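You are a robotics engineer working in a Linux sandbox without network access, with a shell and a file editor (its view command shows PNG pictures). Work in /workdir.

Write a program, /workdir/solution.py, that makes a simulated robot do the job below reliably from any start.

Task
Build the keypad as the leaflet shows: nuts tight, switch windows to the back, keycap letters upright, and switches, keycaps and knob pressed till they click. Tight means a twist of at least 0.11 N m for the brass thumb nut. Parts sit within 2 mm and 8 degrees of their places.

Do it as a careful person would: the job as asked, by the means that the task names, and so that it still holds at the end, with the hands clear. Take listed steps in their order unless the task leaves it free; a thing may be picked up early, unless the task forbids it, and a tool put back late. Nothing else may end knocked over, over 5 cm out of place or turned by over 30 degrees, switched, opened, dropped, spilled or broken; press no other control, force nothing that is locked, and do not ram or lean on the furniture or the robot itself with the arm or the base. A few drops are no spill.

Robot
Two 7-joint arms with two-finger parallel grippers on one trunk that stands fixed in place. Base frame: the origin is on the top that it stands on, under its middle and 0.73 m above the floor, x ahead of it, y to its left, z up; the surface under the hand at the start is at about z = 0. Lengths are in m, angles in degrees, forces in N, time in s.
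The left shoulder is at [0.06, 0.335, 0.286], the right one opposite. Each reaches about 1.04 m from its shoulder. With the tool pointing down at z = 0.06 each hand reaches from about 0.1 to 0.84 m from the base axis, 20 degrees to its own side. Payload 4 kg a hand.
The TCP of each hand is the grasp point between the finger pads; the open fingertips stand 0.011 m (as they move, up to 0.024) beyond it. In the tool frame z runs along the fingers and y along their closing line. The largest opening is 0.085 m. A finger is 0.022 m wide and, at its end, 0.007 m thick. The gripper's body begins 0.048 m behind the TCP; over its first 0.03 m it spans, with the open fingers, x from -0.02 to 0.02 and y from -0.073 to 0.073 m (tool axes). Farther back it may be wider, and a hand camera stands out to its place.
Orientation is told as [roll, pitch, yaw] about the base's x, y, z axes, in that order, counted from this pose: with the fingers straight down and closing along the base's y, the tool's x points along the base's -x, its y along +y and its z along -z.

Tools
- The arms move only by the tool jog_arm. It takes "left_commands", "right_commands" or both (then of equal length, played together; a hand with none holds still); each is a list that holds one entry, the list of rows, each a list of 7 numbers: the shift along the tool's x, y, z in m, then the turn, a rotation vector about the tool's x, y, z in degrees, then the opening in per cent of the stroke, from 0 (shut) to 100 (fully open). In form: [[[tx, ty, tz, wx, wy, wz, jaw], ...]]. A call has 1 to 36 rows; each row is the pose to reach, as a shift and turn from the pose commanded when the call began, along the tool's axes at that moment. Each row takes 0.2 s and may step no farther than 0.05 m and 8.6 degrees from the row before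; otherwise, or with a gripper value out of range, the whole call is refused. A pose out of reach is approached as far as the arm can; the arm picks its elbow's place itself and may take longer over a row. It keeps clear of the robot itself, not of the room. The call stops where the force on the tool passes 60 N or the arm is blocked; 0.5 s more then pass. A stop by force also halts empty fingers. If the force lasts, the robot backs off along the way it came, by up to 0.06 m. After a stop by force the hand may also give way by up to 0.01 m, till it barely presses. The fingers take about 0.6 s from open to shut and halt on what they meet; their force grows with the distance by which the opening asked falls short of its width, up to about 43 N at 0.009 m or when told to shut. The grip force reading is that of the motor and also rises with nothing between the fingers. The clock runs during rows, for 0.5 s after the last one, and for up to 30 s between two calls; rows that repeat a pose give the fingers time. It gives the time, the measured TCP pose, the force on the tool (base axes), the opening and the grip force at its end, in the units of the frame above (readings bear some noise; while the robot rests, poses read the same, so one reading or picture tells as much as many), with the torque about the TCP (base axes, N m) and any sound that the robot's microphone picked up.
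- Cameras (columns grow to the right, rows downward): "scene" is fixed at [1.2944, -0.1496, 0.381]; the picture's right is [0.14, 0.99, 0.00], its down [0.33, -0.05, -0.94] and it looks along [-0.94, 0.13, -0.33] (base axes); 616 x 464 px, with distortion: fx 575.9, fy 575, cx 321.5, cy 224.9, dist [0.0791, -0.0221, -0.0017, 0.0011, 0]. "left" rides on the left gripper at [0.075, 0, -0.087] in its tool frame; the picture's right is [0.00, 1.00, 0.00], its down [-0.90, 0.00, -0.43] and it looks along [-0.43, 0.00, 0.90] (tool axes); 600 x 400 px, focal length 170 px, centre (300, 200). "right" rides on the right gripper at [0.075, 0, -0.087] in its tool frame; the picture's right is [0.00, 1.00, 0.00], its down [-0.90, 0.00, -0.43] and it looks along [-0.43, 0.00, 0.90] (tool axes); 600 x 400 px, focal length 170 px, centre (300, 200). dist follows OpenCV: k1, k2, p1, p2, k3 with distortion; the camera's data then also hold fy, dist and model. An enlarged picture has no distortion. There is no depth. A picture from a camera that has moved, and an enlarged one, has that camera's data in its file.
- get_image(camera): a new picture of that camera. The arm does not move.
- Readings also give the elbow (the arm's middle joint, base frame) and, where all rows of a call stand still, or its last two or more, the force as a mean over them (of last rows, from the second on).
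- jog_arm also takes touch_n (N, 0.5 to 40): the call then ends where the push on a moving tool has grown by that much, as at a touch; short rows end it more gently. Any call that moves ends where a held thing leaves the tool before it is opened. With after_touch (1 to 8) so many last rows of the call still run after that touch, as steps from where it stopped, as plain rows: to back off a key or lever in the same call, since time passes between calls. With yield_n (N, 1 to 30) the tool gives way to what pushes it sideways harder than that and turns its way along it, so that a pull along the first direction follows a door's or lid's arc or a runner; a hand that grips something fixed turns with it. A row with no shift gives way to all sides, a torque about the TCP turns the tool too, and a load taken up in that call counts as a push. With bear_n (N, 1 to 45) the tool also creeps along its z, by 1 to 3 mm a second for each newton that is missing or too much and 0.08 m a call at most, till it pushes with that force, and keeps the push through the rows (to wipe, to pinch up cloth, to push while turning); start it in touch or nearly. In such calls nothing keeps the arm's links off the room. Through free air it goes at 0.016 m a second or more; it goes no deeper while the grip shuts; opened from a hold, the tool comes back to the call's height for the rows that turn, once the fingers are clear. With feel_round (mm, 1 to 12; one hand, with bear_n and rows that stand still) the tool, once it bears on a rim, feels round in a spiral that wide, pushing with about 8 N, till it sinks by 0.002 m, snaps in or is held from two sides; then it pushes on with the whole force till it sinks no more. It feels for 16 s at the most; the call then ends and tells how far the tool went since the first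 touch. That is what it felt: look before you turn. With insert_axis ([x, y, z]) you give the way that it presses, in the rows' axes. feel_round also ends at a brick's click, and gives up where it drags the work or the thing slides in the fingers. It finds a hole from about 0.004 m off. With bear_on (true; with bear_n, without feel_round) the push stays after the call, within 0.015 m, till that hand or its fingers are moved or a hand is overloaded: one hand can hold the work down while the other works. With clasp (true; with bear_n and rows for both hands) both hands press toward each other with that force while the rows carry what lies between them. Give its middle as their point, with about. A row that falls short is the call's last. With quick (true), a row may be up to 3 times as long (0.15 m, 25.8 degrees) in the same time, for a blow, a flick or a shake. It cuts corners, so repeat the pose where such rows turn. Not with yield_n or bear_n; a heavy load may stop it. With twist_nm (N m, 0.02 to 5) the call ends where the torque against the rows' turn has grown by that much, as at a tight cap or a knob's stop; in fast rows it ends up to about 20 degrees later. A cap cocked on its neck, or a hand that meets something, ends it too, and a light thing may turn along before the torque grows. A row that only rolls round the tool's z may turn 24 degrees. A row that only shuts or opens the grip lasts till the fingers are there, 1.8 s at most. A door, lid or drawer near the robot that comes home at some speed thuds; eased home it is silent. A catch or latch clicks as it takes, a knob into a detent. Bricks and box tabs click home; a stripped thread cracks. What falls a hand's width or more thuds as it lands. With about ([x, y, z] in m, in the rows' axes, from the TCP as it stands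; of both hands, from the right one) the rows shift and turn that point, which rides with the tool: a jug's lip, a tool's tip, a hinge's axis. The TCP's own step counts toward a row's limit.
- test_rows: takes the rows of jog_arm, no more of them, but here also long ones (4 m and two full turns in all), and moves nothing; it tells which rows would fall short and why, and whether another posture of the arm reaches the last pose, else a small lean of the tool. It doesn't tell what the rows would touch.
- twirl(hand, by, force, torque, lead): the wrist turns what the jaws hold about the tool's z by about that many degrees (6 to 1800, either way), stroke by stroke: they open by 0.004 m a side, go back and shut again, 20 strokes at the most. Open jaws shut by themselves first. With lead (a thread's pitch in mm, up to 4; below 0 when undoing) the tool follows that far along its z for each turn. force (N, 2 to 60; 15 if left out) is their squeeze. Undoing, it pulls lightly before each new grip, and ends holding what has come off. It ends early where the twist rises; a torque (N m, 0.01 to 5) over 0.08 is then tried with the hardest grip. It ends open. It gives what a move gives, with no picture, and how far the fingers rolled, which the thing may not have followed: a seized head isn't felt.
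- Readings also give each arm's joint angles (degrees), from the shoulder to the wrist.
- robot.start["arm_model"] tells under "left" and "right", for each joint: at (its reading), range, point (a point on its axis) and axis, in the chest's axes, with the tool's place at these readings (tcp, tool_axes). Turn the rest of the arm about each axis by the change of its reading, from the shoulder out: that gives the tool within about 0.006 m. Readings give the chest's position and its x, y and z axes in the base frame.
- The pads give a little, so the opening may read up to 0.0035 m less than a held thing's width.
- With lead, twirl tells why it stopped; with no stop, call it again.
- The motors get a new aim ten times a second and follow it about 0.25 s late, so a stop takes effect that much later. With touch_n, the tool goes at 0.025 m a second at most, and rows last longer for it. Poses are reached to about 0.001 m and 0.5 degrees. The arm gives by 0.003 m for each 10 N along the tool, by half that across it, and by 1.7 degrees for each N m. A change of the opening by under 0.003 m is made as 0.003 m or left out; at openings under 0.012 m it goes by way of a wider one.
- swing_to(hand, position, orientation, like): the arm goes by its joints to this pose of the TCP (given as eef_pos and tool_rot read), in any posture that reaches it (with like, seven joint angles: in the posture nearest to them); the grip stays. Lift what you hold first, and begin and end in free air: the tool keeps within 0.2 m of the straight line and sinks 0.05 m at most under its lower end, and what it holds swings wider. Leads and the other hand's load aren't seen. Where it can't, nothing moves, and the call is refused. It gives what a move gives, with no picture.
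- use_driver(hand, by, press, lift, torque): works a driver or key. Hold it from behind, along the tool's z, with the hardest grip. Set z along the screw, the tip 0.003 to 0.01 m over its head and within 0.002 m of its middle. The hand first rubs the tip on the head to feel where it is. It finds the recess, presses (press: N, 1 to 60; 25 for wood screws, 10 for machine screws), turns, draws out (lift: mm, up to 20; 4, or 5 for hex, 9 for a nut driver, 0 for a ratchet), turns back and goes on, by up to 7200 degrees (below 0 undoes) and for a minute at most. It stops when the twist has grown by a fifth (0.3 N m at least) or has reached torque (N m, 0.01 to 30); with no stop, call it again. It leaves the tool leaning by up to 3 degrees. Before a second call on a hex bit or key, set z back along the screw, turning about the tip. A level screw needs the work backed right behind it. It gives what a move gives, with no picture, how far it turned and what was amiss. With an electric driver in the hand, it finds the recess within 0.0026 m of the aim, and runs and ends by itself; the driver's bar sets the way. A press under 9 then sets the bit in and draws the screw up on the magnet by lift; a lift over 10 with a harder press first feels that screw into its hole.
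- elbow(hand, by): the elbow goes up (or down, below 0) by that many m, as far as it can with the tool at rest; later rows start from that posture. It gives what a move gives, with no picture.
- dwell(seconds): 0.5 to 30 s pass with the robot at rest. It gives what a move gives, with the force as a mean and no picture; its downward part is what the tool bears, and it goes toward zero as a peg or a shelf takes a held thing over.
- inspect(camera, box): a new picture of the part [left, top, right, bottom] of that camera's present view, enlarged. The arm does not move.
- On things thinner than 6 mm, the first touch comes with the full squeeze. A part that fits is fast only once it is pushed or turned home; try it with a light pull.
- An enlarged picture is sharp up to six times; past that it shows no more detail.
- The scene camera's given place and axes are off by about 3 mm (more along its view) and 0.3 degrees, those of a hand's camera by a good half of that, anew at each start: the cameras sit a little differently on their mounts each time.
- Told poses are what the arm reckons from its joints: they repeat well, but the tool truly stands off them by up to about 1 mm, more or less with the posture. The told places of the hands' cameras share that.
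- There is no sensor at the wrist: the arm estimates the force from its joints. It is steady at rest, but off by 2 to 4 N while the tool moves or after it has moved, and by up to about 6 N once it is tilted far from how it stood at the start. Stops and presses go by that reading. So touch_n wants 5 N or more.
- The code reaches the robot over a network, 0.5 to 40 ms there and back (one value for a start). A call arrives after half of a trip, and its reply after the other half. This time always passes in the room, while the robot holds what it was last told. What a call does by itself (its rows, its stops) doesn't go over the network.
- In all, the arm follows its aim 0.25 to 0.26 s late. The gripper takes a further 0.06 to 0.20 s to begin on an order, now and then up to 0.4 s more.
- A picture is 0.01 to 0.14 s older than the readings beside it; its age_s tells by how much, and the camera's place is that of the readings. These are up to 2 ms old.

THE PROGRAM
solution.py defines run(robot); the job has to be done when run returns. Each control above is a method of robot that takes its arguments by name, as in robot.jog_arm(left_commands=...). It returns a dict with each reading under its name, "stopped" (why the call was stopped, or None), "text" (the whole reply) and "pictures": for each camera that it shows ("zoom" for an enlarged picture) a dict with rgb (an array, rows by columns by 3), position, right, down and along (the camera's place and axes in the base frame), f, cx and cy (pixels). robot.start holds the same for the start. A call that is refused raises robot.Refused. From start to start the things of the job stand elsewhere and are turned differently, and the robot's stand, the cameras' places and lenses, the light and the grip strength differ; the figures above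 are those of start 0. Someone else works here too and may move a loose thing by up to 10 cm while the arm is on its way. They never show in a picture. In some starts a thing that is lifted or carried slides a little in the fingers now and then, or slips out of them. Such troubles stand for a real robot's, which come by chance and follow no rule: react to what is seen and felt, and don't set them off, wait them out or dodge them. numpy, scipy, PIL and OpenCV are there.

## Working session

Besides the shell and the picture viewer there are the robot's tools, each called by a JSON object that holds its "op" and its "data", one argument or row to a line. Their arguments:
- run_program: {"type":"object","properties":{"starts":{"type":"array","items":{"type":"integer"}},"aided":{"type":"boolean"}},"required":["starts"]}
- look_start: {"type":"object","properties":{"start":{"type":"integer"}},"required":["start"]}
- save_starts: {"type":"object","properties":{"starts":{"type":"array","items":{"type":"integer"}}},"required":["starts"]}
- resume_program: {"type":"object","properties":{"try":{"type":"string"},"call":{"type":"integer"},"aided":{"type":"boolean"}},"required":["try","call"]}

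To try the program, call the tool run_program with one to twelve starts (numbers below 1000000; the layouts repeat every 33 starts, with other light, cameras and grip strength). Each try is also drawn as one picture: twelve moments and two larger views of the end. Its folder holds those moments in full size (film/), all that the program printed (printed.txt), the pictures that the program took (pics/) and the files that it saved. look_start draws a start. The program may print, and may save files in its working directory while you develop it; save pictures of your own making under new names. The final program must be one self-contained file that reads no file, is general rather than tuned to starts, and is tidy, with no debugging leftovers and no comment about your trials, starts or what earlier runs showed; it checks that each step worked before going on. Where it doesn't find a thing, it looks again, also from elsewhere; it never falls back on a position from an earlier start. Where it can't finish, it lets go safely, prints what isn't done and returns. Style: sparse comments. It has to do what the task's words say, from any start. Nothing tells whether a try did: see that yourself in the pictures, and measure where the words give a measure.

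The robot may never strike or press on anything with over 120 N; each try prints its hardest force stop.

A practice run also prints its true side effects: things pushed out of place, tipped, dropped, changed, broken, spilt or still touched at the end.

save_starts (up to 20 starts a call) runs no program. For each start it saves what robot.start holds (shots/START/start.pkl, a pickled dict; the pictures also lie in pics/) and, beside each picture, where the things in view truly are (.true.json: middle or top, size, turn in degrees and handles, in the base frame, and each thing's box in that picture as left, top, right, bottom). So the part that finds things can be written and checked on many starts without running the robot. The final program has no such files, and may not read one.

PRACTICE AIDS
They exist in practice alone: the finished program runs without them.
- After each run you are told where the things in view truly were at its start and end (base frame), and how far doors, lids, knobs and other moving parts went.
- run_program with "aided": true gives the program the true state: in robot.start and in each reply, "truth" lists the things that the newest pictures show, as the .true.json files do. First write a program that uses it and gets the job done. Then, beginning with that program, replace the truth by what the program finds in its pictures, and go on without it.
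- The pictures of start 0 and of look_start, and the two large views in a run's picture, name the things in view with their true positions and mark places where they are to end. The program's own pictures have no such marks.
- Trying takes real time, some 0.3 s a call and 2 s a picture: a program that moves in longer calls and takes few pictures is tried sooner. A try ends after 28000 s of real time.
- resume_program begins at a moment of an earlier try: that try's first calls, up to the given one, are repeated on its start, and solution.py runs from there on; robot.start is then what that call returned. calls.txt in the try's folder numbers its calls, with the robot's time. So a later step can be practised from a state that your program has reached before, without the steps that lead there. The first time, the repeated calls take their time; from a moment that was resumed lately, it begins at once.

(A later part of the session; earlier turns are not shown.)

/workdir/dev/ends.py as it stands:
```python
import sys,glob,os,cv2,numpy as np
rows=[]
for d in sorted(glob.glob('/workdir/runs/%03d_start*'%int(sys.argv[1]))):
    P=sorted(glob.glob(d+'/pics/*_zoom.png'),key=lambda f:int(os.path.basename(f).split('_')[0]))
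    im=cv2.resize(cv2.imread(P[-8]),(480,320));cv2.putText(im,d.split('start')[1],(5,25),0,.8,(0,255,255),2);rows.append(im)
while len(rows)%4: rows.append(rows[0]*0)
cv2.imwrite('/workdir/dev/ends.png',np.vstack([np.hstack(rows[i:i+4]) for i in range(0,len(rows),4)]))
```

View /workdir/dev/ends.png

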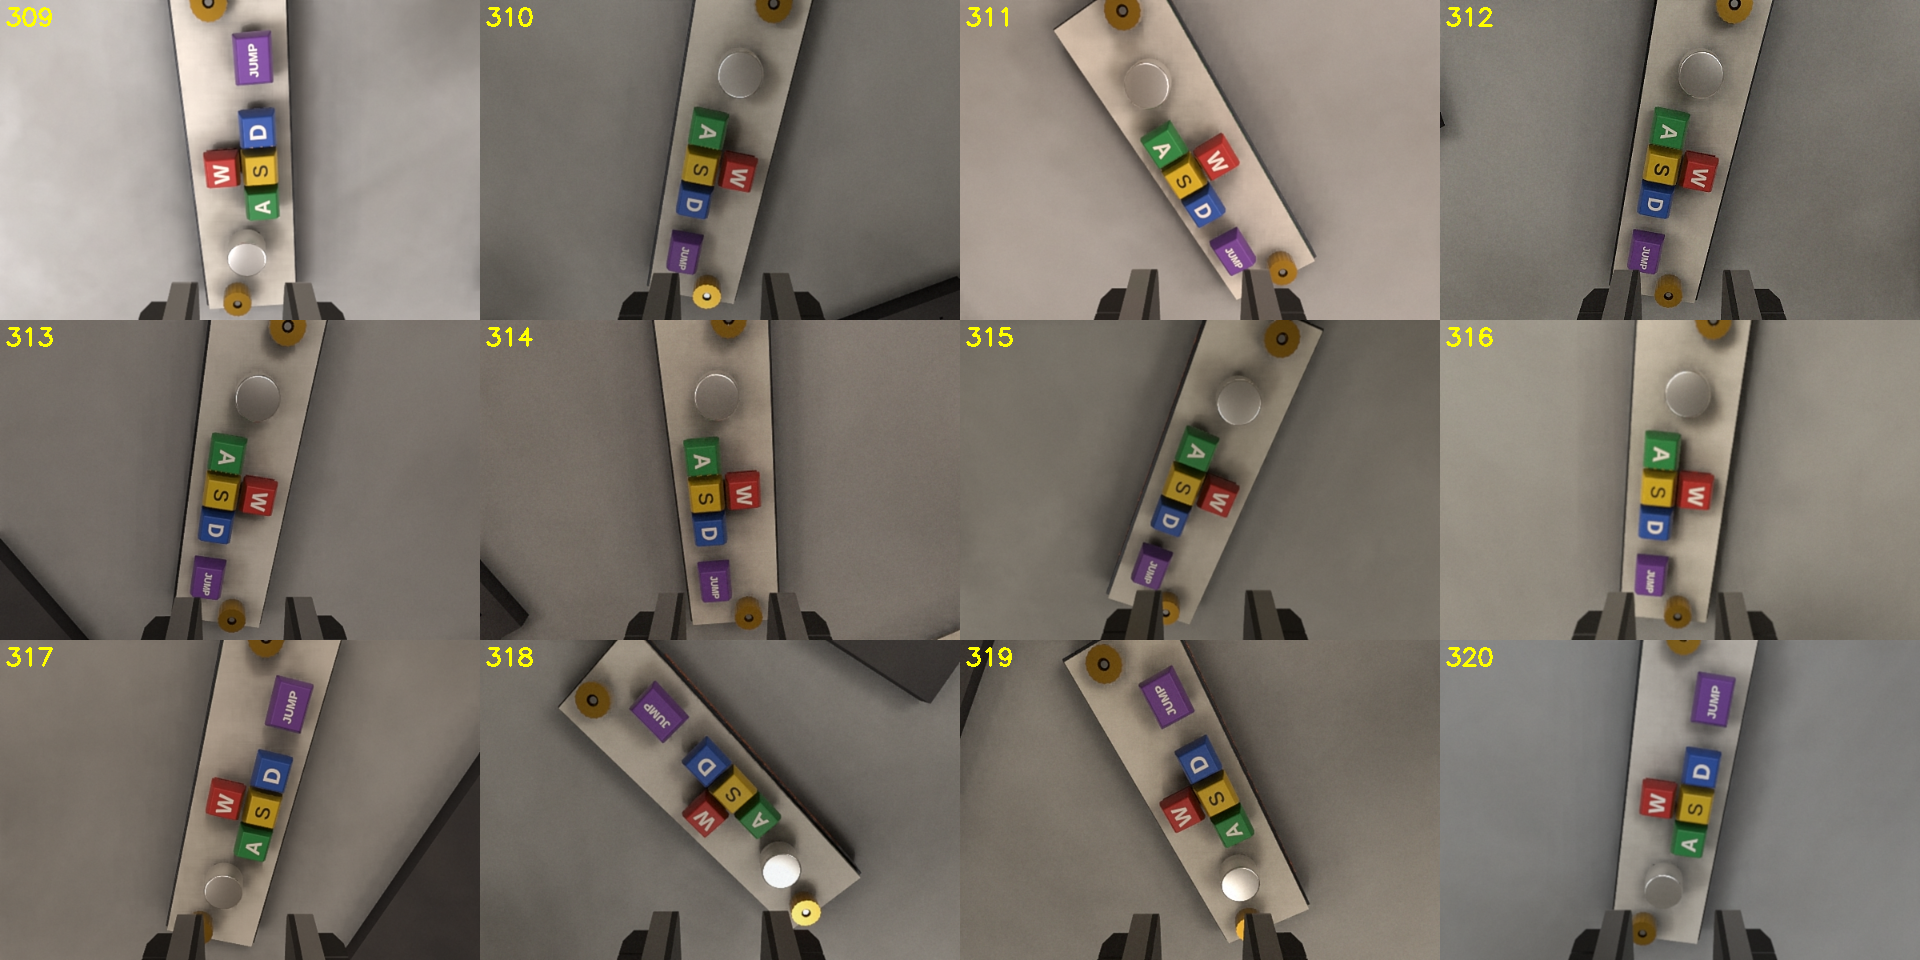

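{"op": "run_program", "data": {
  "starts": [321,322,323,324,325,326,327,328,329,334,335,338]
}}

```text
start 321: the program ran to its end; ended at 1101 s after 768 calls; force stops 0; side effects: none; picture: runs/067_start321/film.png
truly, at the start (base frame, m): keypad base middle [0.095, -0.041, 0.016], turned -91.0 degrees; keypad circuit board middle [0.087, 0.215, 0.01], turned 0.0 degrees; switch plate middle [0.284, 0.193, 0.019], turned -91.0 degrees; brass thumb nut middle [0.193, -0.064, 0.006], turned 99.0 degrees; brass thumb nut middle [0.318, -0.081, 0.006], turned 158.0 degrees; yellow key switch middle [0.377, -0.006, 0.009], turned -162.0 degrees; red key switch middle [0.322, -0.464, 0.009], turned -135.0 degrees; green key switch middle [0.384, -0.19, 0.009], turned 119.0 degrees; blue key switch middle [0.37, -0.074, 0.009], turned -106.0 degrees; purple key switch middle [0.272, -0.06, 0.009], turned 125.0 degrees; yellow keycap middle [0.139, -0.164, 0.005], turned 43.0 degrees; red keycap middle [0.23, -0.109, 0.005], turned 60.0 degrees; green keycap middle [0.359, -0.125, 0.005], turned -133.0 degrees; blue keycap middle [0.416, -0.034, 0.005], turned 62.0 degrees; purple keycap middle [0.228, -0.48, 0.005], turned 63.0 degrees; volume knob middle [0.215, 0.311, 0.008], turned -78.0 degrees
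truly, at the end (base frame, m): keypad base middle [0.38, 0.141, 0.016], turned -105.0 degrees; keypad circuit board middle [0.38, 0.141, 0.024], turned -105.0 degrees; switch plate middle [0.38, 0.141, 0.018], turned -104.0 degrees; brass thumb nut middle [0.368, 0.063, 0.027], turned 75.0 degrees; brass thumb nut middle [0.407, 0.214, 0.027], turned -160.0 degrees; yellow key switch middle [0.37, 0.141, 0.022], turned -104.0 degrees; red key switch middle [0.389, 0.136, 0.022], turned -104.0 degrees; green key switch middle [0.375, 0.16, 0.022], turned -104.0 degrees; blue key switch middle [0.365, 0.123, 0.022], turned -104.0 degrees; purple key switch middle [0.358, 0.092, 0.022], turned -104.0 degrees; yellow keycap middle [0.37, 0.141, 0.033], turned -105.0 degrees; red keycap middle [0.389, 0.136, 0.033], turned -105.0 degrees; green keycap middle [0.375, 0.16, 0.033], turned -105.0 degrees; blue keycap middle [0.365, 0.123, 0.033], turned -105.0 degrees; purple keycap middle [0.358, 0.092, 0.033], turned -104.0 degrees; volume knob middle [0.392, 0.186, 0.031], turned -106.0 degrees
The keypad is built.

start 322: the program ran to its end; ended at 1151 s after 814 calls; force stops 0; side effects: none; picture: runs/067_start322/film.png
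truly, at the start (base frame, m): keypad base middle [0.23, 0.271, 0.016], turned -151.0 degrees; keypad circuit board middle [0.112, 0.591, 0.01], turned 91.0 degrees; switch plate middle [0.285, 0.488, 0.019], turned -78.0 degrees; brass thumb nut middle [0.406, 0.481, 0.006], turned -86.0 degrees; brass thumb nut middle [0.433, 0.325, 0.006], turned 134.0 degrees; yellow key switch middle [0.2, 0.092, 0.009], turned -176.0 degrees; red key switch middle [0.387, 0.018, 0.009], turned 129.0 degrees; green key switch middle [0.358, 0.13, 0.009], turned -103.0 degrees; blue key switch middle [0.374, -0.047, 0.009], turned 60.0 degrees; purple key switch middle [0.184, 0.027, 0.009], turned -25.0 degrees; yellow keycap middle [0.457, 0.225, 0.005], turned -37.0 degrees; red keycap middle [0.431, 0.164, 0.005], turned -107.0 degrees; blue keycap middle [0.296, 0.131, 0.019], turned -60.0 degrees; purple keycap middle [0.451, 0.052, 0.005], turned 165.0 degrees; volume knob middle [0.049, 0.626, 0.008], turned -25.0 degrees; black parts block middle [0.299, 0.068, 0.007], turned -91.0 degrees
truly, at the end (base frame, m): keypad base middle [0.459, -0.124, 0.016], turned -173.0 degrees; keypad circuit board middle [0.459, -0.124, 0.024], turned -173.0 degrees; switch plate middle [0.459, -0.124, 0.018], turned -173.0 degrees; brass thumb nut middle [0.382, -0.141, 0.027], turned 90.0 degrees; brass thumb nut middle [0.537, -0.122, 0.027], turned 49.0 degrees; yellow key switch middle [0.456, -0.115, 0.022], turned -173.0 degrees; red key switch middle [0.458, -0.134, 0.022], turned -173.0 degrees; green key switch middle [0.475, -0.113, 0.022], turned -173.0 degrees; purple key switch middle [0.405, -0.121, 0.022], turned -173.0 degrees; yellow keycap middle [0.456,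 -0.115, 0.033], turned -173.0 degrees; red keycap middle [0.458, -0.134, 0.033], turned -173.0 degrees; green keycap middle [0.475, -0.113, 0.033], turned -173.0 degrees; blue keycap middle [0.437, -0.117, 0.033], turned -173.0 degrees; purple keycap middle [0.405, -0.121, 0.033], turned -173.0 degrees; volume knob middle [0.505, -0.118, 0.031], turned 171.0 degrees; black parts block middle [0.299, 0.068, 0.007], turned -91.0 degrees
the keypad is not where it was
the yellow switch is not where it should be
The keypad is built.

start 323: the program ran to its end; ended at 1432 s after 919 calls; force stops 0; side effects: none; picture: runs/067_start323/film.png
truly, at the start (base frame, m): keypad base middle [0.231, -0.013, 0.016], turned -34.0 degrees; keypad circuit board middle [0.142, 0.175, 0.01], turned 25.0 degrees; switch plate middle [0.351, 0.192, 0.019], turned -102.0 degrees; brass thumb nut middle [0.219, 0.356, 0.006], turned -1.0 degrees; brass thumb nut middle [0.458, 0.221, 0.006], turned -180.0 degrees; yellow key switch middle [0.369, 0.073, 0.009], turned 96.0 degrees; red key switch middle [0.42, -0.319, 0.009], turned 77.0 degrees; green key switch middle [0.4, -0.007, 0.009], turned -19.0 degrees; blue key switch middle [0.268, -0.115, 0.008], turned -174.0 degrees; purple key switch middle [0.267, -0.442, 0.009], turned 103.0 degrees; red keycap middle [0.428, -0.24, 0.005], turned 111.0 degrees; green keycap middle [0.361, -0.404, 0.005], turned -98.0 degrees; blue keycap middle [0.207, -0.192, 0.005], turned 10.0 degrees; purple keycap middle [0.283, -0.217, 0.019], turned 129.0 degrees; volume knob middle [0.188, 0.312, 0.008], turned 169.0 degrees; keypad leaflet middle [0.582, -0.071, 0.133], turned -86.0 degrees
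truly, at the end (base frame, m): keypad base middle [0.248, 0.021, 0.016], turned -52.0 degrees; keypad circuit board middle [0.248, 0.021, 0.024], turned -52.0 degrees; switch plate middle [0.248, 0.021, 0.018], turned -52.0 degrees; brass thumb nut middle [0.207, 0.088, 0.027], turned -77.0 degrees; brass thumb nut middle [0.303, -0.036, 0.027], turned 153.0 degrees; yellow key switch middle [0.242, 0.014, 0.022], turned -52.0 degrees; red key switch middle [0.257, 0.025, 0.022], turned -52.0 degrees; green key switch middle [0.23, 0.029, 0.022], turned -52.0 degrees; blue key switch middle [0.254, -0.001, 0.022], turned -52.0 degrees; yellow keycap middle [0.242, 0.014, 0.033], turned -52.0 degrees; red keycap middle [0.257, 0.025, 0.033], turned -52.0 degrees; green keycap middle [0.23, 0.029, 0.033], turned -52.0 degrees; blue keycap middle [0.254, -0.001, 0.033], turned -52.0 degrees; purple keycap middle [0.273, -0.026, 0.033], turned -52.0 degrees; volume knob middle [0.22, 0.058, 0.031], turned 144.0 degrees; board rest middle [0.313, 0.213, 0.008], turned -102.0 degrees
the keypad is not where it was
the blue switch is not where it should be
The keypad is built.

start 324: the program ran to its end; ended at 1193 s after 802 calls; force stops 0; side effects: none; picture: runs/067_start324/film.png
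truly, at the start (base frame, m): keypad base middle [0.363, -0.241, 0.016], turned -146.0 degrees; keypad circuit board middle [0.164, -0.046, 0.023], turned -22.0 degrees; switch plate middle [0.16, 0.082, 0.019], turned 0.0 degrees; brass thumb nut middle [0.295, -0.042, 0.006], turned 23.0 degrees; brass thumb nut middle [0.151, 0.145, 0.006], turned -2.0 degrees; yellow key switch middle [0.72, 0.099, 0.009], turned 159.0 degrees; red key switch middle [0.805, 0.039, 0.009], turned 111.0 degrees; green key switch middle [0.524, -0.066, 0.009], turned -152.0 degrees; blue key switch middle [0.578, -0.095, 0.009], turned -67.0 degrees; purple key switch middle [0.455, 0.08, 0.009], turned 53.0 degrees; yellow keycap middle [0.882, -0.048, 0.005], turned -168.0 degrees; red keycap middle [0.414, 0.091, 0.005], turned 137.0 degrees; green keycap middle [0.728, 0.149, 0.005], turned 88.0 degrees; blue keycap middle [0.457, -0.012, 0.005], turned 113.0 degrees; purple keycap middle [0.777, -0.032, 0.005], turned 80.0 degrees; volume knob middle [0.043, 0.138, 0.008], turned -111.0 degrees
truly, at the end (base frame, m): keypad base middle [0.379, -0.129, 0.016], turned -167.0 degrees; keypad circuit board middle [0.379, -0.129, 0.024], turned -167.0 degrees; switch plate middle [0.379, -0.129, 0.018], turned -167.0 degrees; brass thumb nut middle [0.305, -0.155, 0.027], turned 16.0 degrees; brass thumb nut middle [0.456, -0.119, 0.027], turned -129.0 degrees; yellow key switch middle [0.375, -0.12, 0.022], turned -167.0 degrees; red key switch middle [0.379, -0.139, 0.022], turned -167.0 degrees; green key switch middle [0.393, -0.116, 0.022], turned -167.0 degrees; blue key switch middle [0.356, -0.125, 0.022], turned -167.0 degrees; purple key switch middle [0.325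, -0.132, 0.022], turned -167.0 degrees; yellow keycap middle [0.375, -0.12, 0.033], turned -167.0 degrees; red keycap middle [0.379, -0.139, 0.033], turned -167.0 degrees; green keycap middle [0.393, -0.116, 0.033], turned -167.0 degrees; blue keycap middle [0.356, -0.125, 0.033], turned -166.0 degrees; purple keycap middle [0.325, -0.132, 0.033], turned -166.0 degrees; volume knob middle [0.424, -0.119, 0.031], turned 91.0 degrees
The keypad is built.

start 325: the program ran to its end; ended at 951 s after 674 calls; force stops 0; side effects: none; picture: runs/067_start325/film.png
truly, at the start (base frame, m): keypad base middle [0.375, 0.135, 0.016], turned -108.0 degrees; keypad circuit board middle [0.276, 0.345, 0.019], turned 10.0 degrees; switch plate middle [0.472, 0.338, 0.019], turned -63.0 degrees; brass thumb nut middle [0.243, 0.156, 0.006], turned -92.0 degrees; brass thumb nut middle [0.242, 0.026, 0.006], turned -149.0 degrees; yellow key switch middle [0.47, 0.016, 0.009], turned -178.0 degrees; red key switch middle [0.202, -0.05, 0.008], turned 2.0 degrees; green key switch middle [0.386, -0.199, 0.009], turned 130.0 degrees; blue key switch middle [0.384, -0.098, 0.009], turned 70.0 degrees; purple key switch middle [0.206, -0.126, 0.009], turned 171.0 degrees; yellow keycap middle [0.1, 0.075, 0.005], turned -120.0 degrees; red keycap middle [0.192, -0.014, 0.005], turned -136.0 degrees; green keycap middle [0.112, -0.048, 0.005], turned 40.0 degrees; blue keycap middle [0.295, -0.248, 0.019], turned -93.0 degrees; purple keycap middle [0.241, -0.187, 0.011], turned 143.0 degrees; volume knob middle [0.195, 0.111, 0.008], turned -74.0 degrees
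truly, at the end (base frame, m): keypad base middle [0.376, 0.147, 0.016], turned -117.0 degrees; keypad circuit board middle [0.376, 0.147, 0.024], turned -117.0 degrees; switch plate middle [0.376, 0.147, 0.018], turned -117.0 degrees; brass thumb nut middle [0.419, 0.213, 0.027], turned -106.0 degrees; brass thumb nut middle [0.347, 0.074, 0.027], turned -174.0 degrees; yellow key switch middle [0.366, 0.15, 0.022], turned -117.0 degrees; red key switch middle [0.383, 0.141, 0.022], turned -117.0 degrees; green key switch middle [0.375, 0.167, 0.022], turned -117.0 degrees; blue key switch middle [0.358, 0.133, 0.022], turned -117.0 degrees; purple key switch middle [0.343, 0.104, 0.022], turned -117.0 degrees; yellow keycap middle [0.366, 0.15, 0.033], turned -117.0 degrees; red keycap middle [0.383, 0.141, 0.033], turned -117.0 degrees; green keycap middle [0.375, 0.167, 0.033], turned -117.0 degrees; blue keycap middle [0.358, 0.133, 0.033], turned -117.0 degrees; purple keycap middle [0.343, 0.104, 0.033], turned -117.0 degrees; volume knob middle [0.397, 0.188, 0.031], turned -30.0 degrees
The keypad is built.

start 326: the program ran to its end; ended at 1211 s after 865 calls; force stops 0; side effects: none; picture: runs/067_start326/film.png
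truly, at the start (base frame, m): keypad base middle [0.596, 0.008, 0.016], turned -97.0 degrees; keypad circuit board middle [0.761, 0.248, 0.02], turned -89.0 degrees; switch plate middle [0.792, 0.031, 0.019], turned 167.0 degrees; brass thumb nut middle [0.792, -0.102, 0.006], turned 87.0 degrees; brass thumb nut middle [0.601, 0.169, 0.006], turned 33.0 degrees; yellow key switch middle [0.216, 0.062, 0.009], turned -164.0 degrees; red key switch middle [0.44, 0.122, 0.009], turned 150.0 degrees; green key switch middle [0.58, 0.181, 0.008], turned -175.0 degrees; blue key switch middle [0.501, 0.061, 0.008], turned 34.0 degrees; purple key switch middle [0.519, -0.059, 0.009], turned -96.0 degrees; yellow keycap middle [0.333, 0.24, 0.005], turned -164.0 degrees; red keycap middle [0.526, 0.064, 0.005], turned -48.0 degrees; green keycap middle [0.344, -0.115, 0.005], turned 142.0 degrees; blue keycap middle [0.239, -0.186, 0.005], turned -80.0 degrees; purple keycap middle [0.381, -0.03, 0.019], turned -41.0 degrees; keypad leaflet middle [0.495, -0.265, 0.133], turned 175.0 degrees
truly, at the end (base frame, m): keypad base middle [0.602, 0.026, 0.016], turned -106.0 degrees; keypad circuit board middle [0.602, 0.026, 0.024], turned -106.0 degrees; switch plate middle [0.602, 0.026, 0.018], turned -106.0 degrees; brass thumb nut middle [0.631, 0.098, 0.027], turned 81.0 degrees; brass thumb nut middle [0.588, -0.052, 0.027], turned -24.0 degrees; red key switch middle [0.611, 0.021, 0.022], turned -106.0 degrees; green key switch middle [0.598, 0.045, 0.022], turned -106.0 degrees; blue key switch middle [0.587, 0.008, 0.022], turned -106.0 degrees; purple key switch middle [0.578, -0.023, 0.022], turned -106.0 degrees; yellow keycap middle [0.592, 0.026,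 0.033], turned -106.0 degrees; red keycap middle [0.611, 0.021, 0.033], turned -106.0 degrees; green keycap middle [0.598, 0.045, 0.033], turned -106.0 degrees; blue keycap middle [0.587, 0.008, 0.033], turned -106.0 degrees; purple keycap middle [0.578, -0.023, 0.033], turned -106.0 degrees; volume knob middle [0.615, 0.07, 0.031], turned 12.0 degrees; board rest middle [0.814, 0.069, 0.008], turned 167.0 degrees
The keypad is built.

start 327: the program ran to its end; ended at 1086 s after 781 calls; force stops 0; side effects: none; picture: runs/067_start327/film.png
truly, at the start (base frame, m): keypad base middle [0.428, 0.152, 0.016], turned -8.0 degrees; keypad circuit board middle [0.714, 0.15, 0.01], turned 96.0 degrees; switch plate middle [0.788, -0.099, 0.019], turned -179.0 degrees; brass thumb nut middle [0.618, 0.148, 0.006], turned -142.0 degrees; brass thumb nut middle [0.544, -0.008, 0.006], turned -99.0 degrees; yellow key switch middle [0.571, -0.119, 0.009], turned -166.0 degrees; green key switch middle [0.363, -0.128, 0.009], turned 36.0 degrees; blue key switch middle [0.159, 0.112, 0.009], turned -25.0 degrees; purple key switch middle [0.604, 0.029, 0.009], turned 68.0 degrees; yellow keycap middle [0.218, -0.019, 0.019], turned -44.0 degrees; red keycap middle [0.239, -0.116, 0.005], turned -172.0 degrees; green keycap middle [0.196, 0.013, 0.019], turned -168.0 degrees; blue keycap middle [0.1, 0.067, 0.005], turned 44.0 degrees; purple keycap middle [0.416, -0.105, 0.005], turned 22.0 degrees; volume knob middle [0.621, -0.116, 0.008], turned -167.0 degrees; keypad leaflet middle [0.477, -0.299, 0.133], turned 180.0 degrees
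truly, at the end (base frame, m): keypad base middle [0.431, 0.15, 0.016], turned -12.0 degrees; keypad circuit board middle [0.431, 0.15, 0.024], turned -12.0 degrees; switch plate middle [0.432, 0.15, 0.018], turned -13.0 degrees; brass thumb nut middle [0.509, 0.141, 0.027], turned 173.0 degrees; brass thumb nut middle [0.357, 0.175, 0.027], turned -79.0 degrees; yellow key switch middle [0.431, 0.14, 0.022], turned -13.0 degrees; red key switch middle [0.436, 0.159, 0.022], turned -13.0 degrees; green key switch middle [0.413, 0.144, 0.022], turned -13.0 degrees; blue key switch middle [0.45, 0.136, 0.022], turned -13.0 degrees; purple key switch middle [0.481, 0.129, 0.022], turned -13.0 degrees; yellow keycap middle [0.431, 0.14, 0.033], turned -13.0 degrees; red keycap middle [0.436, 0.159, 0.033], turned -13.0 degrees; green keycap middle [0.413, 0.144, 0.033], turned -12.0 degrees; blue keycap middle [0.45, 0.136, 0.033], turned -13.0 degrees; purple keycap middle [0.481, 0.129, 0.033], turned -12.0 degrees; volume knob middle [0.386, 0.16, 0.031], turned -103.0 degrees
no hand can take the knob
The keypad is built.

start 328: the program ran to its end; ended at 993 s after 704 calls; force stops 0; side effects: none; picture: runs/067_start328/film.png
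truly, at the start (base frame, m): keypad base middle [0.357, -0.041, 0.016], turned -170.0 degrees; switch plate middle [0.392, 0.159, 0.019], turned -94.0 degrees; brass thumb nut middle [0.487, 0.298, 0.006], turned -175.0 degrees; brass thumb nut middle [0.214, -0.048, 0.006], turned -96.0 degrees; yellow key switch middle [0.163, -0.217, 0.009], turned 161.0 degrees; red key switch middle [0.414, -0.422, 0.009], turned -49.0 degrees; green key switch middle [0.287, -0.477, 0.009], turned -108.0 degrees; blue key switch middle [0.145, -0.03, 0.009], turned 50.0 degrees; purple key switch middle [0.375, 0.029, 0.009], turned -77.0 degrees; yellow keycap middle [0.435, -0.178, 0.005], turned 103.0 degrees; red keycap middle [0.413, -0.302, 0.005], turned -47.0 degrees; green keycap middle [0.395, -0.121, 0.005], turned -89.0 degrees; blue keycap middle [0.215, -0.267, 0.005], turned -97.0 degrees; purple keycap middle [0.447, -0.113, 0.005], turned 168.0 degrees; volume knob middle [0.293, 0.315, 0.008], turned -105.0 degrees; keypad leaflet middle [0.599, -0.022, 0.133], turned -93.0 degrees
truly, at the end (base frame, m): keypad base middle [0.295, -0.009, 0.016], turned -88.0 degrees; switch plate middle [0.295, -0.009, 0.018], turned -88.0 degrees; brass thumb nut middle [0.306, -0.087, 0.027], turned 96.0 degrees; brass thumb nut middle [0.3, 0.069, 0.027], turned -92.0 degrees; yellow key switch middle [0.286, -0.011, 0.022], turned -88.0 degrees; red key switch middle [0.305, -0.011, 0.022], turned -88.0 degrees; green key switch middle [0.285, 0.008, 0.022], turned -88.0 degrees; purple key switch middle [0.288, -0.062, 0.022], turned -88.0 degrees; yellow keycap middle [0.286, -0.011, 0.033], turned -88.0 degrees; red keycap middle [0.305, -0.011, 0.033],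 turned -88.0 degrees; green keycap middle [0.285, 0.008, 0.033], turned -88.0 degrees; blue keycap middle [0.286, -0.03, 0.033], turned -88.0 degrees; purple keycap middle [0.288, -0.062, 0.033], turned -88.0 degrees; volume knob middle [0.294, 0.037, 0.031], turned 167.0 degrees; board rest middle [0.351, 0.175, 0.008], turned -94.0 degrees; keypad leaflet middle [0.599, -0.022, 0.133], turned -93.0 degrees
The keypad is built.

start 329: the program ran to its end; ended at 1638 s after 1104 calls; force stops 0; side effects: none; picture: runs/067_start329/film.png
truly, at the start (base frame, m): keypad base middle [0.209, 0.087, 0.016], turned 120.0 degrees; keypad circuit board middle [0.154, 0.406, 0.01], turned -90.0 degrees; switch plate middle [0.371, 0.266, 0.019], turned -80.0 degrees; brass thumb nut middle [0.182, 0.216, 0.006], turned 26.0 degrees; brass thumb nut middle [0.061, 0.075, 0.006], turned 114.0 degrees; yellow key switch middle [0.105, -0.05, 0.009], turned 172.0 degrees; red key switch middle [0.154, -0.27, 0.009], turned 81.0 degrees; blue key switch middle [0.393, -0.098, 0.009], turned 131.0 degrees; purple key switch middle [0.334, -0.133, 0.009], turned 101.0 degrees; yellow keycap middle [0.068, -0.041, 0.005], turned 102.0 degrees; red keycap middle [0.346, -0.093, 0.005], turned -47.0 degrees; green keycap middle [0.412, -0.264, 0.005], turned 174.0 degrees; blue keycap middle [0.188, -0.033, 0.005], turned -18.0 degrees; purple keycap middle [0.121, -0.199, 0.005], turned 72.0 degrees; volume knob middle [0.335, -0.042, 0.008], turned -8.0 degrees; keypad leaflet middle [0.55, 0.008, 0.133], turned -91.0 degrees
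truly, at the end (base frame, m): keypad base middle [0.303, 0.055, 0.016], turned 178.0 degrees; switch plate middle [0.302, 0.055, 0.018], turned 179.0 degrees; brass thumb nut middle [0.38, 0.045, 0.027], turned -40.0 degrees; brass thumb nut middle [0.224, 0.049, 0.027], turned 60.0 degrees; blue key switch middle [0.282, 0.065, 0.022], turned 179.0 degrees; purple key switch middle [0.25, 0.066, 0.022], turned 179.0 degrees; yellow keycap middle [0.301, 0.064, 0.033], turned 179.0 degrees; red keycap middle [0.3, 0.045, 0.033], turned 178.0 degrees; green keycap middle [0.32, 0.064, 0.033], turned 178.0 degrees; blue keycap middle [0.282, 0.065, 0.033], turned 179.0 degrees; purple keycap middle [0.25, 0.066, 0.033], turned 178.0 degrees; volume knob middle [0.349, 0.054, 0.031], turned -1.0 degrees; keypad leaflet middle [0.55, 0.008, 0.133], turned -91.0 degrees; board rest middle [0.327, 0.272, 0.008], turned -79.0 degrees; black parts block middle [0.255, -0.25, 0.007], turned -90.0 degrees
the right nut is not where it should be
the right arm has no free way
the right arm has no free way
the red switch is not where it should be
the purple switch is not where it should be
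the blue keycap is not where it should be
The keypad is built.

start 334: the program ran to its end; ended at 1193 s after 798 calls; force stops 0; side effects: none; picture: runs/067_start334/film.png
truly, at the start (base frame, m): keypad base middle [0.213, -0.01, 0.016], turned -115.0 degrees; keypad circuit board middle [0.354, -0.053, 0.01], turned -83.0 degrees; switch plate middle [0.292, 0.264, 0.019], turned -107.0 degrees; brass thumb nut middle [0.093, 0.104, 0.006], turned -137.0 degrees; brass thumb nut middle [0.082, 0.02, 0.006], turned 109.0 degrees; yellow key switch middle [0.113, 0.028, 0.007], turned -86.0 degrees; red key switch middle [0.207, -0.388, 0.007], turned 4.0 degrees; green key switch middle [0.422, -0.022, 0.009], turned 170.0 degrees; blue key switch middle [0.301, 0.083, 0.009], turned 179.0 degrees; purple key switch middle [0.319, -0.273, 0.009], turned -168.0 degrees; yellow keycap middle [0.133, -0.272, 0.005], turned 163.0 degrees; red keycap middle [0.153, -0.231, 0.005], turned 131.0 degrees; green keycap middle [0.297, -0.402, 0.005], turned -62.0 degrees; blue keycap middle [0.286, -0.289, 0.019], turned 75.0 degrees; purple keycap middle [0.118, -0.175, 0.005], turned -110.0 degrees; volume knob middle [0.436, 0.243, 0.008], turned 39.0 degrees
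truly, at the end (base frame, m): keypad base middle [0.377, 0.16, 0.016], turned -88.0 degrees; keypad circuit board middle [0.377, 0.16, 0.024], turned -88.0 degrees; switch plate middle [0.377, 0.16, 0.018], turned -88.0 degrees; brass thumb nut middle [0.387, 0.082, 0.027], turned 151.0 degrees; brass thumb nut middle [0.382, 0.238, 0.027], turned -156.0 degrees; green key switch middle [0.367, 0.177, 0.022], turned -88.0 degrees; blue key switch middle [0.368, 0.139, 0.022], turned -88.0 degrees; purple key switch middle [0.369, 0.107, 0.022], turned -88.0 degrees; yellow keycap middle [0.367, 0.158, 0.033], turned -89.0 degrees; red keycap middle [0.386, 0.159, 0.033], turned -88.0 degrees; green keycap middle [0.367, 0.177, 0.033], turned -88.0 degrees; blue keycap middle [0.368, 0.139, 0.033], turned -88.0 degrees; purple keycap middle [0.369, 0.107, 0.033], turned -88.0 degrees; volume knob middle [0.375, 0.206, 0.031], turned 29.0 degrees; board rest middle [0.256, 0.289, 0.008], turned -107.0 degrees; keypad leaflet middle [0.567, -0.033, 0.133], turned -90.0 degrees
The keypad is built.

start 335: the program ran to its end; ended at 1181 s after 780 calls; force stops 0; side effects: none; picture: runs/067_start335/film.png
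truly, at the start (base frame, m): keypad base middle [0.207, -0.155, 0.016], turned 16.0 degrees; keypad circuit board middle [0.202, 0.175, 0.01], turned 101.0 degrees; switch plate middle [0.418, 0.152, 0.019], turned -85.0 degrees; brass thumb nut middle [0.071, 0.162, 0.006], turned -151.0 degrees; brass thumb nut middle [0.258, 0.039, 0.006], turned 93.0 degrees; yellow key switch middle [0.425, -0.297, 0.009], turned 129.0 degrees; red key switch middle [0.433, -0.372, 0.009], turned -88.0 degrees; green key switch middle [0.256, -0.525, 0.009], turned -46.0 degrees; blue key switch middle [0.435, -0.261, 0.009], turned -166.0 degrees; purple key switch middle [0.409, -0.458, 0.009], turned -121.0 degrees; yellow keycap middle [0.148, -0.376, 0.005], turned 121.0 degrees; red keycap middle [0.312, -0.212, 0.005], turned 57.0 degrees; green keycap middle [0.374, -0.123, 0.005], turned -40.0 degrees; blue keycap middle [0.299, -0.56, 0.005], turned 134.0 degrees; purple keycap middle [0.369, -0.363, 0.005], turned -121.0 degrees; volume knob middle [0.316, -0.029, 0.008], turned 168.0 degrees
truly, at the end (base frame, m): keypad base middle [0.387, 0.005, 0.016], turned 114.0 degrees; keypad circuit board middle [0.387, 0.005, 0.024], turned 114.0 degrees; switch plate middle [0.387, 0.005, 0.018], turned 114.0 degrees; brass thumb nut middle [0.411, -0.069, 0.027], turned 129.0 degrees; brass thumb nut middle [0.348, 0.073, 0.027], turned 84.0 degrees; yellow key switch middle [0.395, 0.011, 0.022], turned 114.0 degrees; red key switch middle [0.378, 0.003, 0.022], turned 114.0 degrees; green key switch middle [0.403, -0.007, 0.022], turned 114.0 degrees; blue key switch middle [0.387, 0.028, 0.022], turned 114.0 degrees; purple key switch middle [0.374, 0.057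, 0.022], turned 114.0 degrees; yellow keycap middle [0.395, 0.011, 0.033], turned 114.0 degrees; red keycap middle [0.378, 0.003, 0.033], turned 114.0 degrees; green keycap middle [0.403, -0.007, 0.033], turned 114.0 degrees; blue keycap middle [0.387, 0.028, 0.033], turned 114.0 degrees; purple keycap middle [0.374, 0.057, 0.033], turned 114.0 degrees; volume knob middle [0.405, -0.037, 0.031], turned 160.0 degrees
the left arm has no free way
The keypad is built.

start 338: the program ran to its end; ended at 1041 s after 704 calls; force stops 0; side effects: none; picture: runs/067_start338/film.png
truly, at the start (base frame, m): keypad base middle [0.682, 0.178, 0.016], turned -36.0 degrees; keypad circuit board middle [0.694, 0.025, 0.01], turned 173.0 degrees; switch plate middle [0.9, -0.002, 0.019], turned -167.0 degrees; brass thumb nut middle [0.753, -0.038, 0.006], turned 166.0 degrees; brass thumb nut middle [0.532, -0.037, 0.006], turned 21.0 degrees; yellow key switch middle [0.175, -0.038, 0.009], turned -155.0 degrees; red key switch middle [0.516, 0.081, 0.009], turned -40.0 degrees; green key switch middle [0.355, -0.099, 0.009], turned -108.0 degrees; blue key switch middle [0.525, 0.117, 0.009], turned -72.0 degrees; purple key switch middle [0.495, 0.17, 0.009], turned 1.0 degrees; yellow keycap middle [0.563, 0.017, 0.005], turned 21.0 degrees; red keycap middle [0.286, -0.119, 0.005], turned 16.0 degrees; green keycap middle [0.66, -0.087, 0.005], turned -173.0 degrees; blue keycap middle [0.196, 0.066, 0.005], turned 154.0 degrees; purple keycap middle [0.435, 0.087, 0.005], turned 62.0 degrees; volume knob middle [0.611, -0.096, 0.008], turned -22.0 degrees
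truly, at the end (base frame, m): keypad base middle [0.38, 0.187, 0.016], turned -128.0 degrees; keypad circuit board middle [0.381, 0.187, 0.024], turned -128.0 degrees; switch plate middle [0.38, 0.187, 0.018], turned -128.0 degrees; brass thumb nut middle [0.434, 0.244, 0.027], turned -160.0 degrees; brass thumb nut middle [0.339, 0.12, 0.027], turned 18.0 degrees; yellow key switch middle [0.372, 0.191, 0.022], turned -128.0 degrees; red key switch middle [0.387, 0.18, 0.022], turned -128.0 degrees; green key switch middle [0.383, 0.206, 0.022], turned -128.0 degrees; blue key switch middle [0.36, 0.176, 0.022], turned -127.0 degrees; purple key switch middle [0.34, 0.151, 0.022], turned -128.0 degrees; yellow keycap middle [0.372, 0.191, 0.033], turned -127.0 degrees; red keycap middle [0.387, 0.18, 0.033], turned -127.0 degrees; green keycap middle [0.383, 0.206, 0.033], turned -127.0 degrees; blue keycap middle [0.36, 0.176, 0.033], turned -128.0 degrees; purple keycap middle [0.34, 0.151, 0.033], turned -128.0 degrees; volume knob middle [0.409, 0.223, 0.031], turned 79.0 degrees
the fingers met something at the left nut
The keypad is built.
```

```bash
cd /workdir; python3 dev/ends.py 67 2>&1 | tail -3; cmp solution.py dev/snap/66.py && cmp solution.py runs/067_start338/solution.py && echo "same as tested"; grep -n -E "open\(|pickle|imwrite|imread|truth|import " solution.py; echo; cat runs/06[67]_*/printed.txt | sed -E 's/(left|right|red|blue|green|yellow|purple) //' | sort | uniq -c | sort -rn; echo; grep -l "not where it should be" runs/06[67]_*/printed.txt | sed 's/.*start//; s/\/.*//' | tr '\n' ' '; echo; grep -l "keypad is not where" runs/06[67]_*/printed.txt | sed 's/.*start//; s/\/.*//' | tr '\n' ' '; echo; grep -n "#" solution.py | grep -v -- "-----"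 | cut -c1-150
```

```text
same as tested
6:import itertools
7:from collections import namedtuple
8:from contextlib import suppress
9:from functools import cache
10:from operator import itemgetter
12:import cv2
13:import numpy as np
14:from scipy.sparse.csgraph import dijkstra
15:from scipy.spatial import ConvexHull
16:from scipy.spatial.transform import Rotation

     24 The keypad is built.
      7 the switch is not where it should be
      3 the arm has no free way
      3 no hand can take the plate
      2 the plate is not where it should be
      2 the nut is not where it should be
      2 the keypad is not where it was
      2 the keycap is not where it should be
      1 the keycap does not go in
      1 the fingers met something at the nut
      1 the arm can't make way
      1 no hand can take the knob

309 310 313 315 322 323 329 
322 323 
176:# Where two paints meet, the earlier one is the cue for the edge.
491:    # At yaw 0 the hand hides the board's long end from its camera.
501:        # The first nut may drag the plate round; about the right stud, the encoder in its window soon stops that.
736:            return 0, 0  # mere wood
1435:        # A lost nut may have landed on the stud, so the other one won't do till that has been looked at.
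1899:        # Some push is kept till the fingers are open, so that they don't pull the part back out.
2028:            # Its thread may have caught, and then the keypad would come along if it were picked up.
```

View /workdir/dev/ends.png

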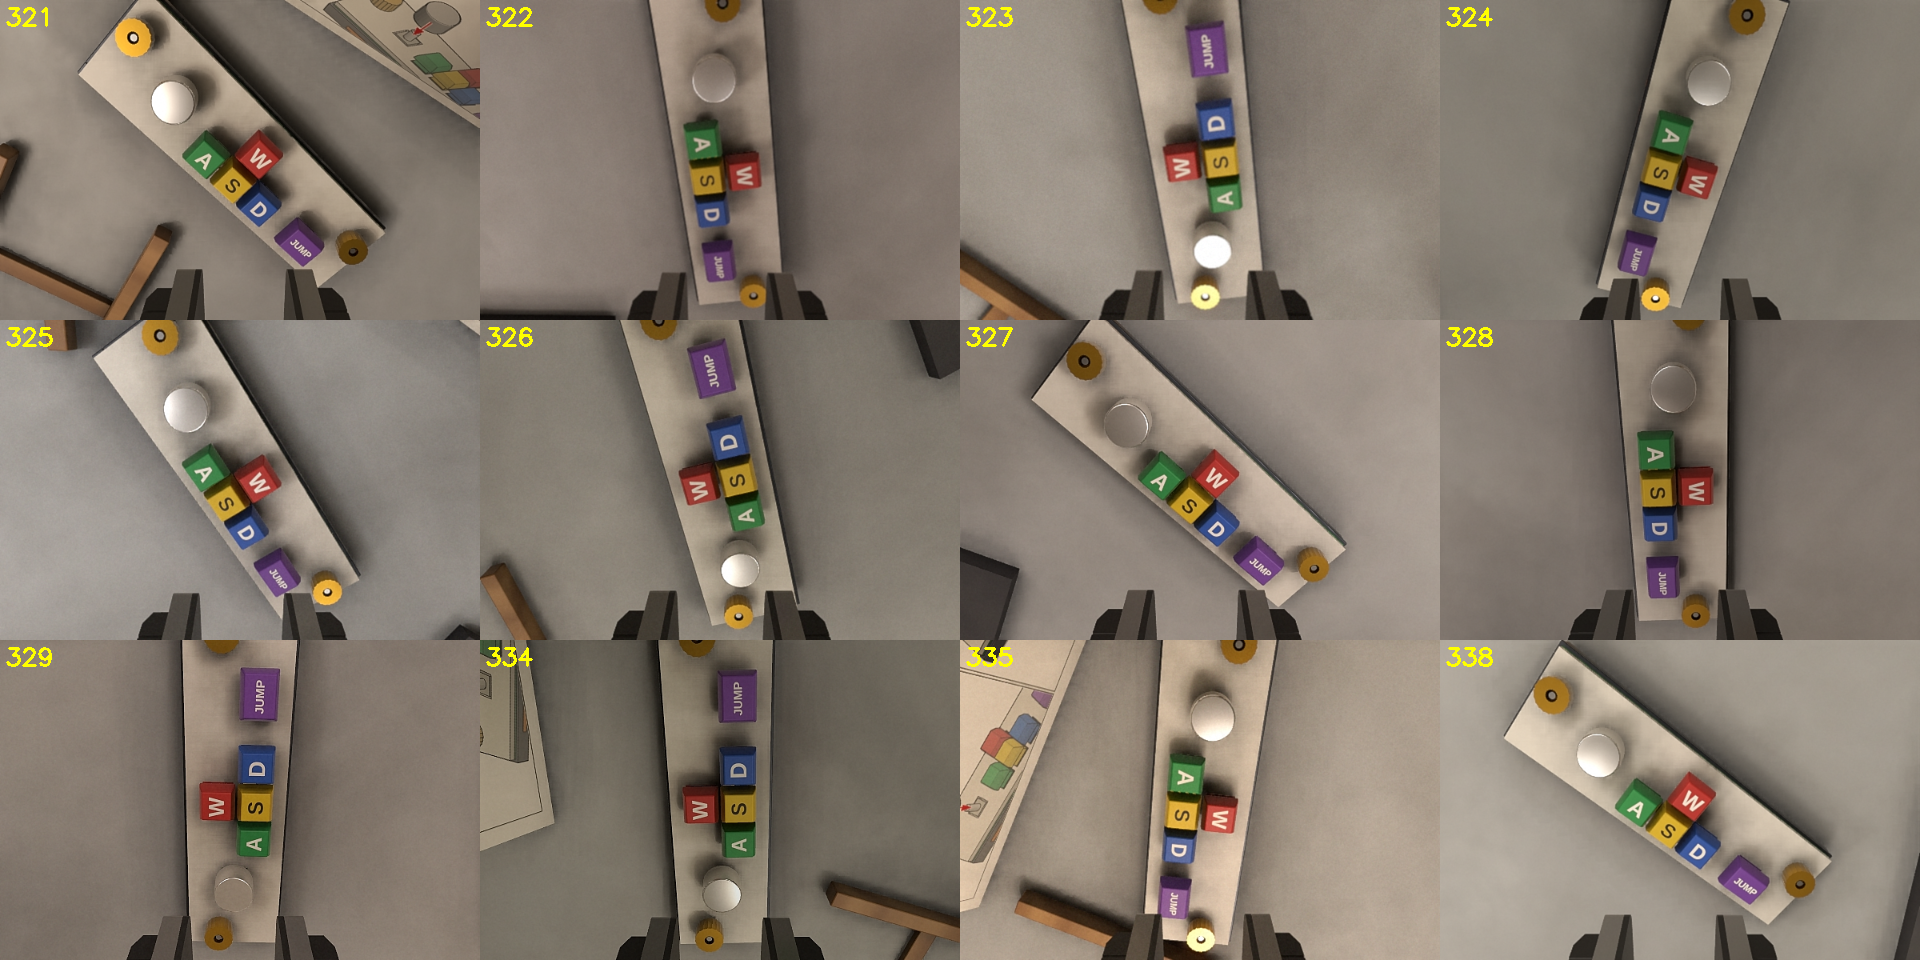

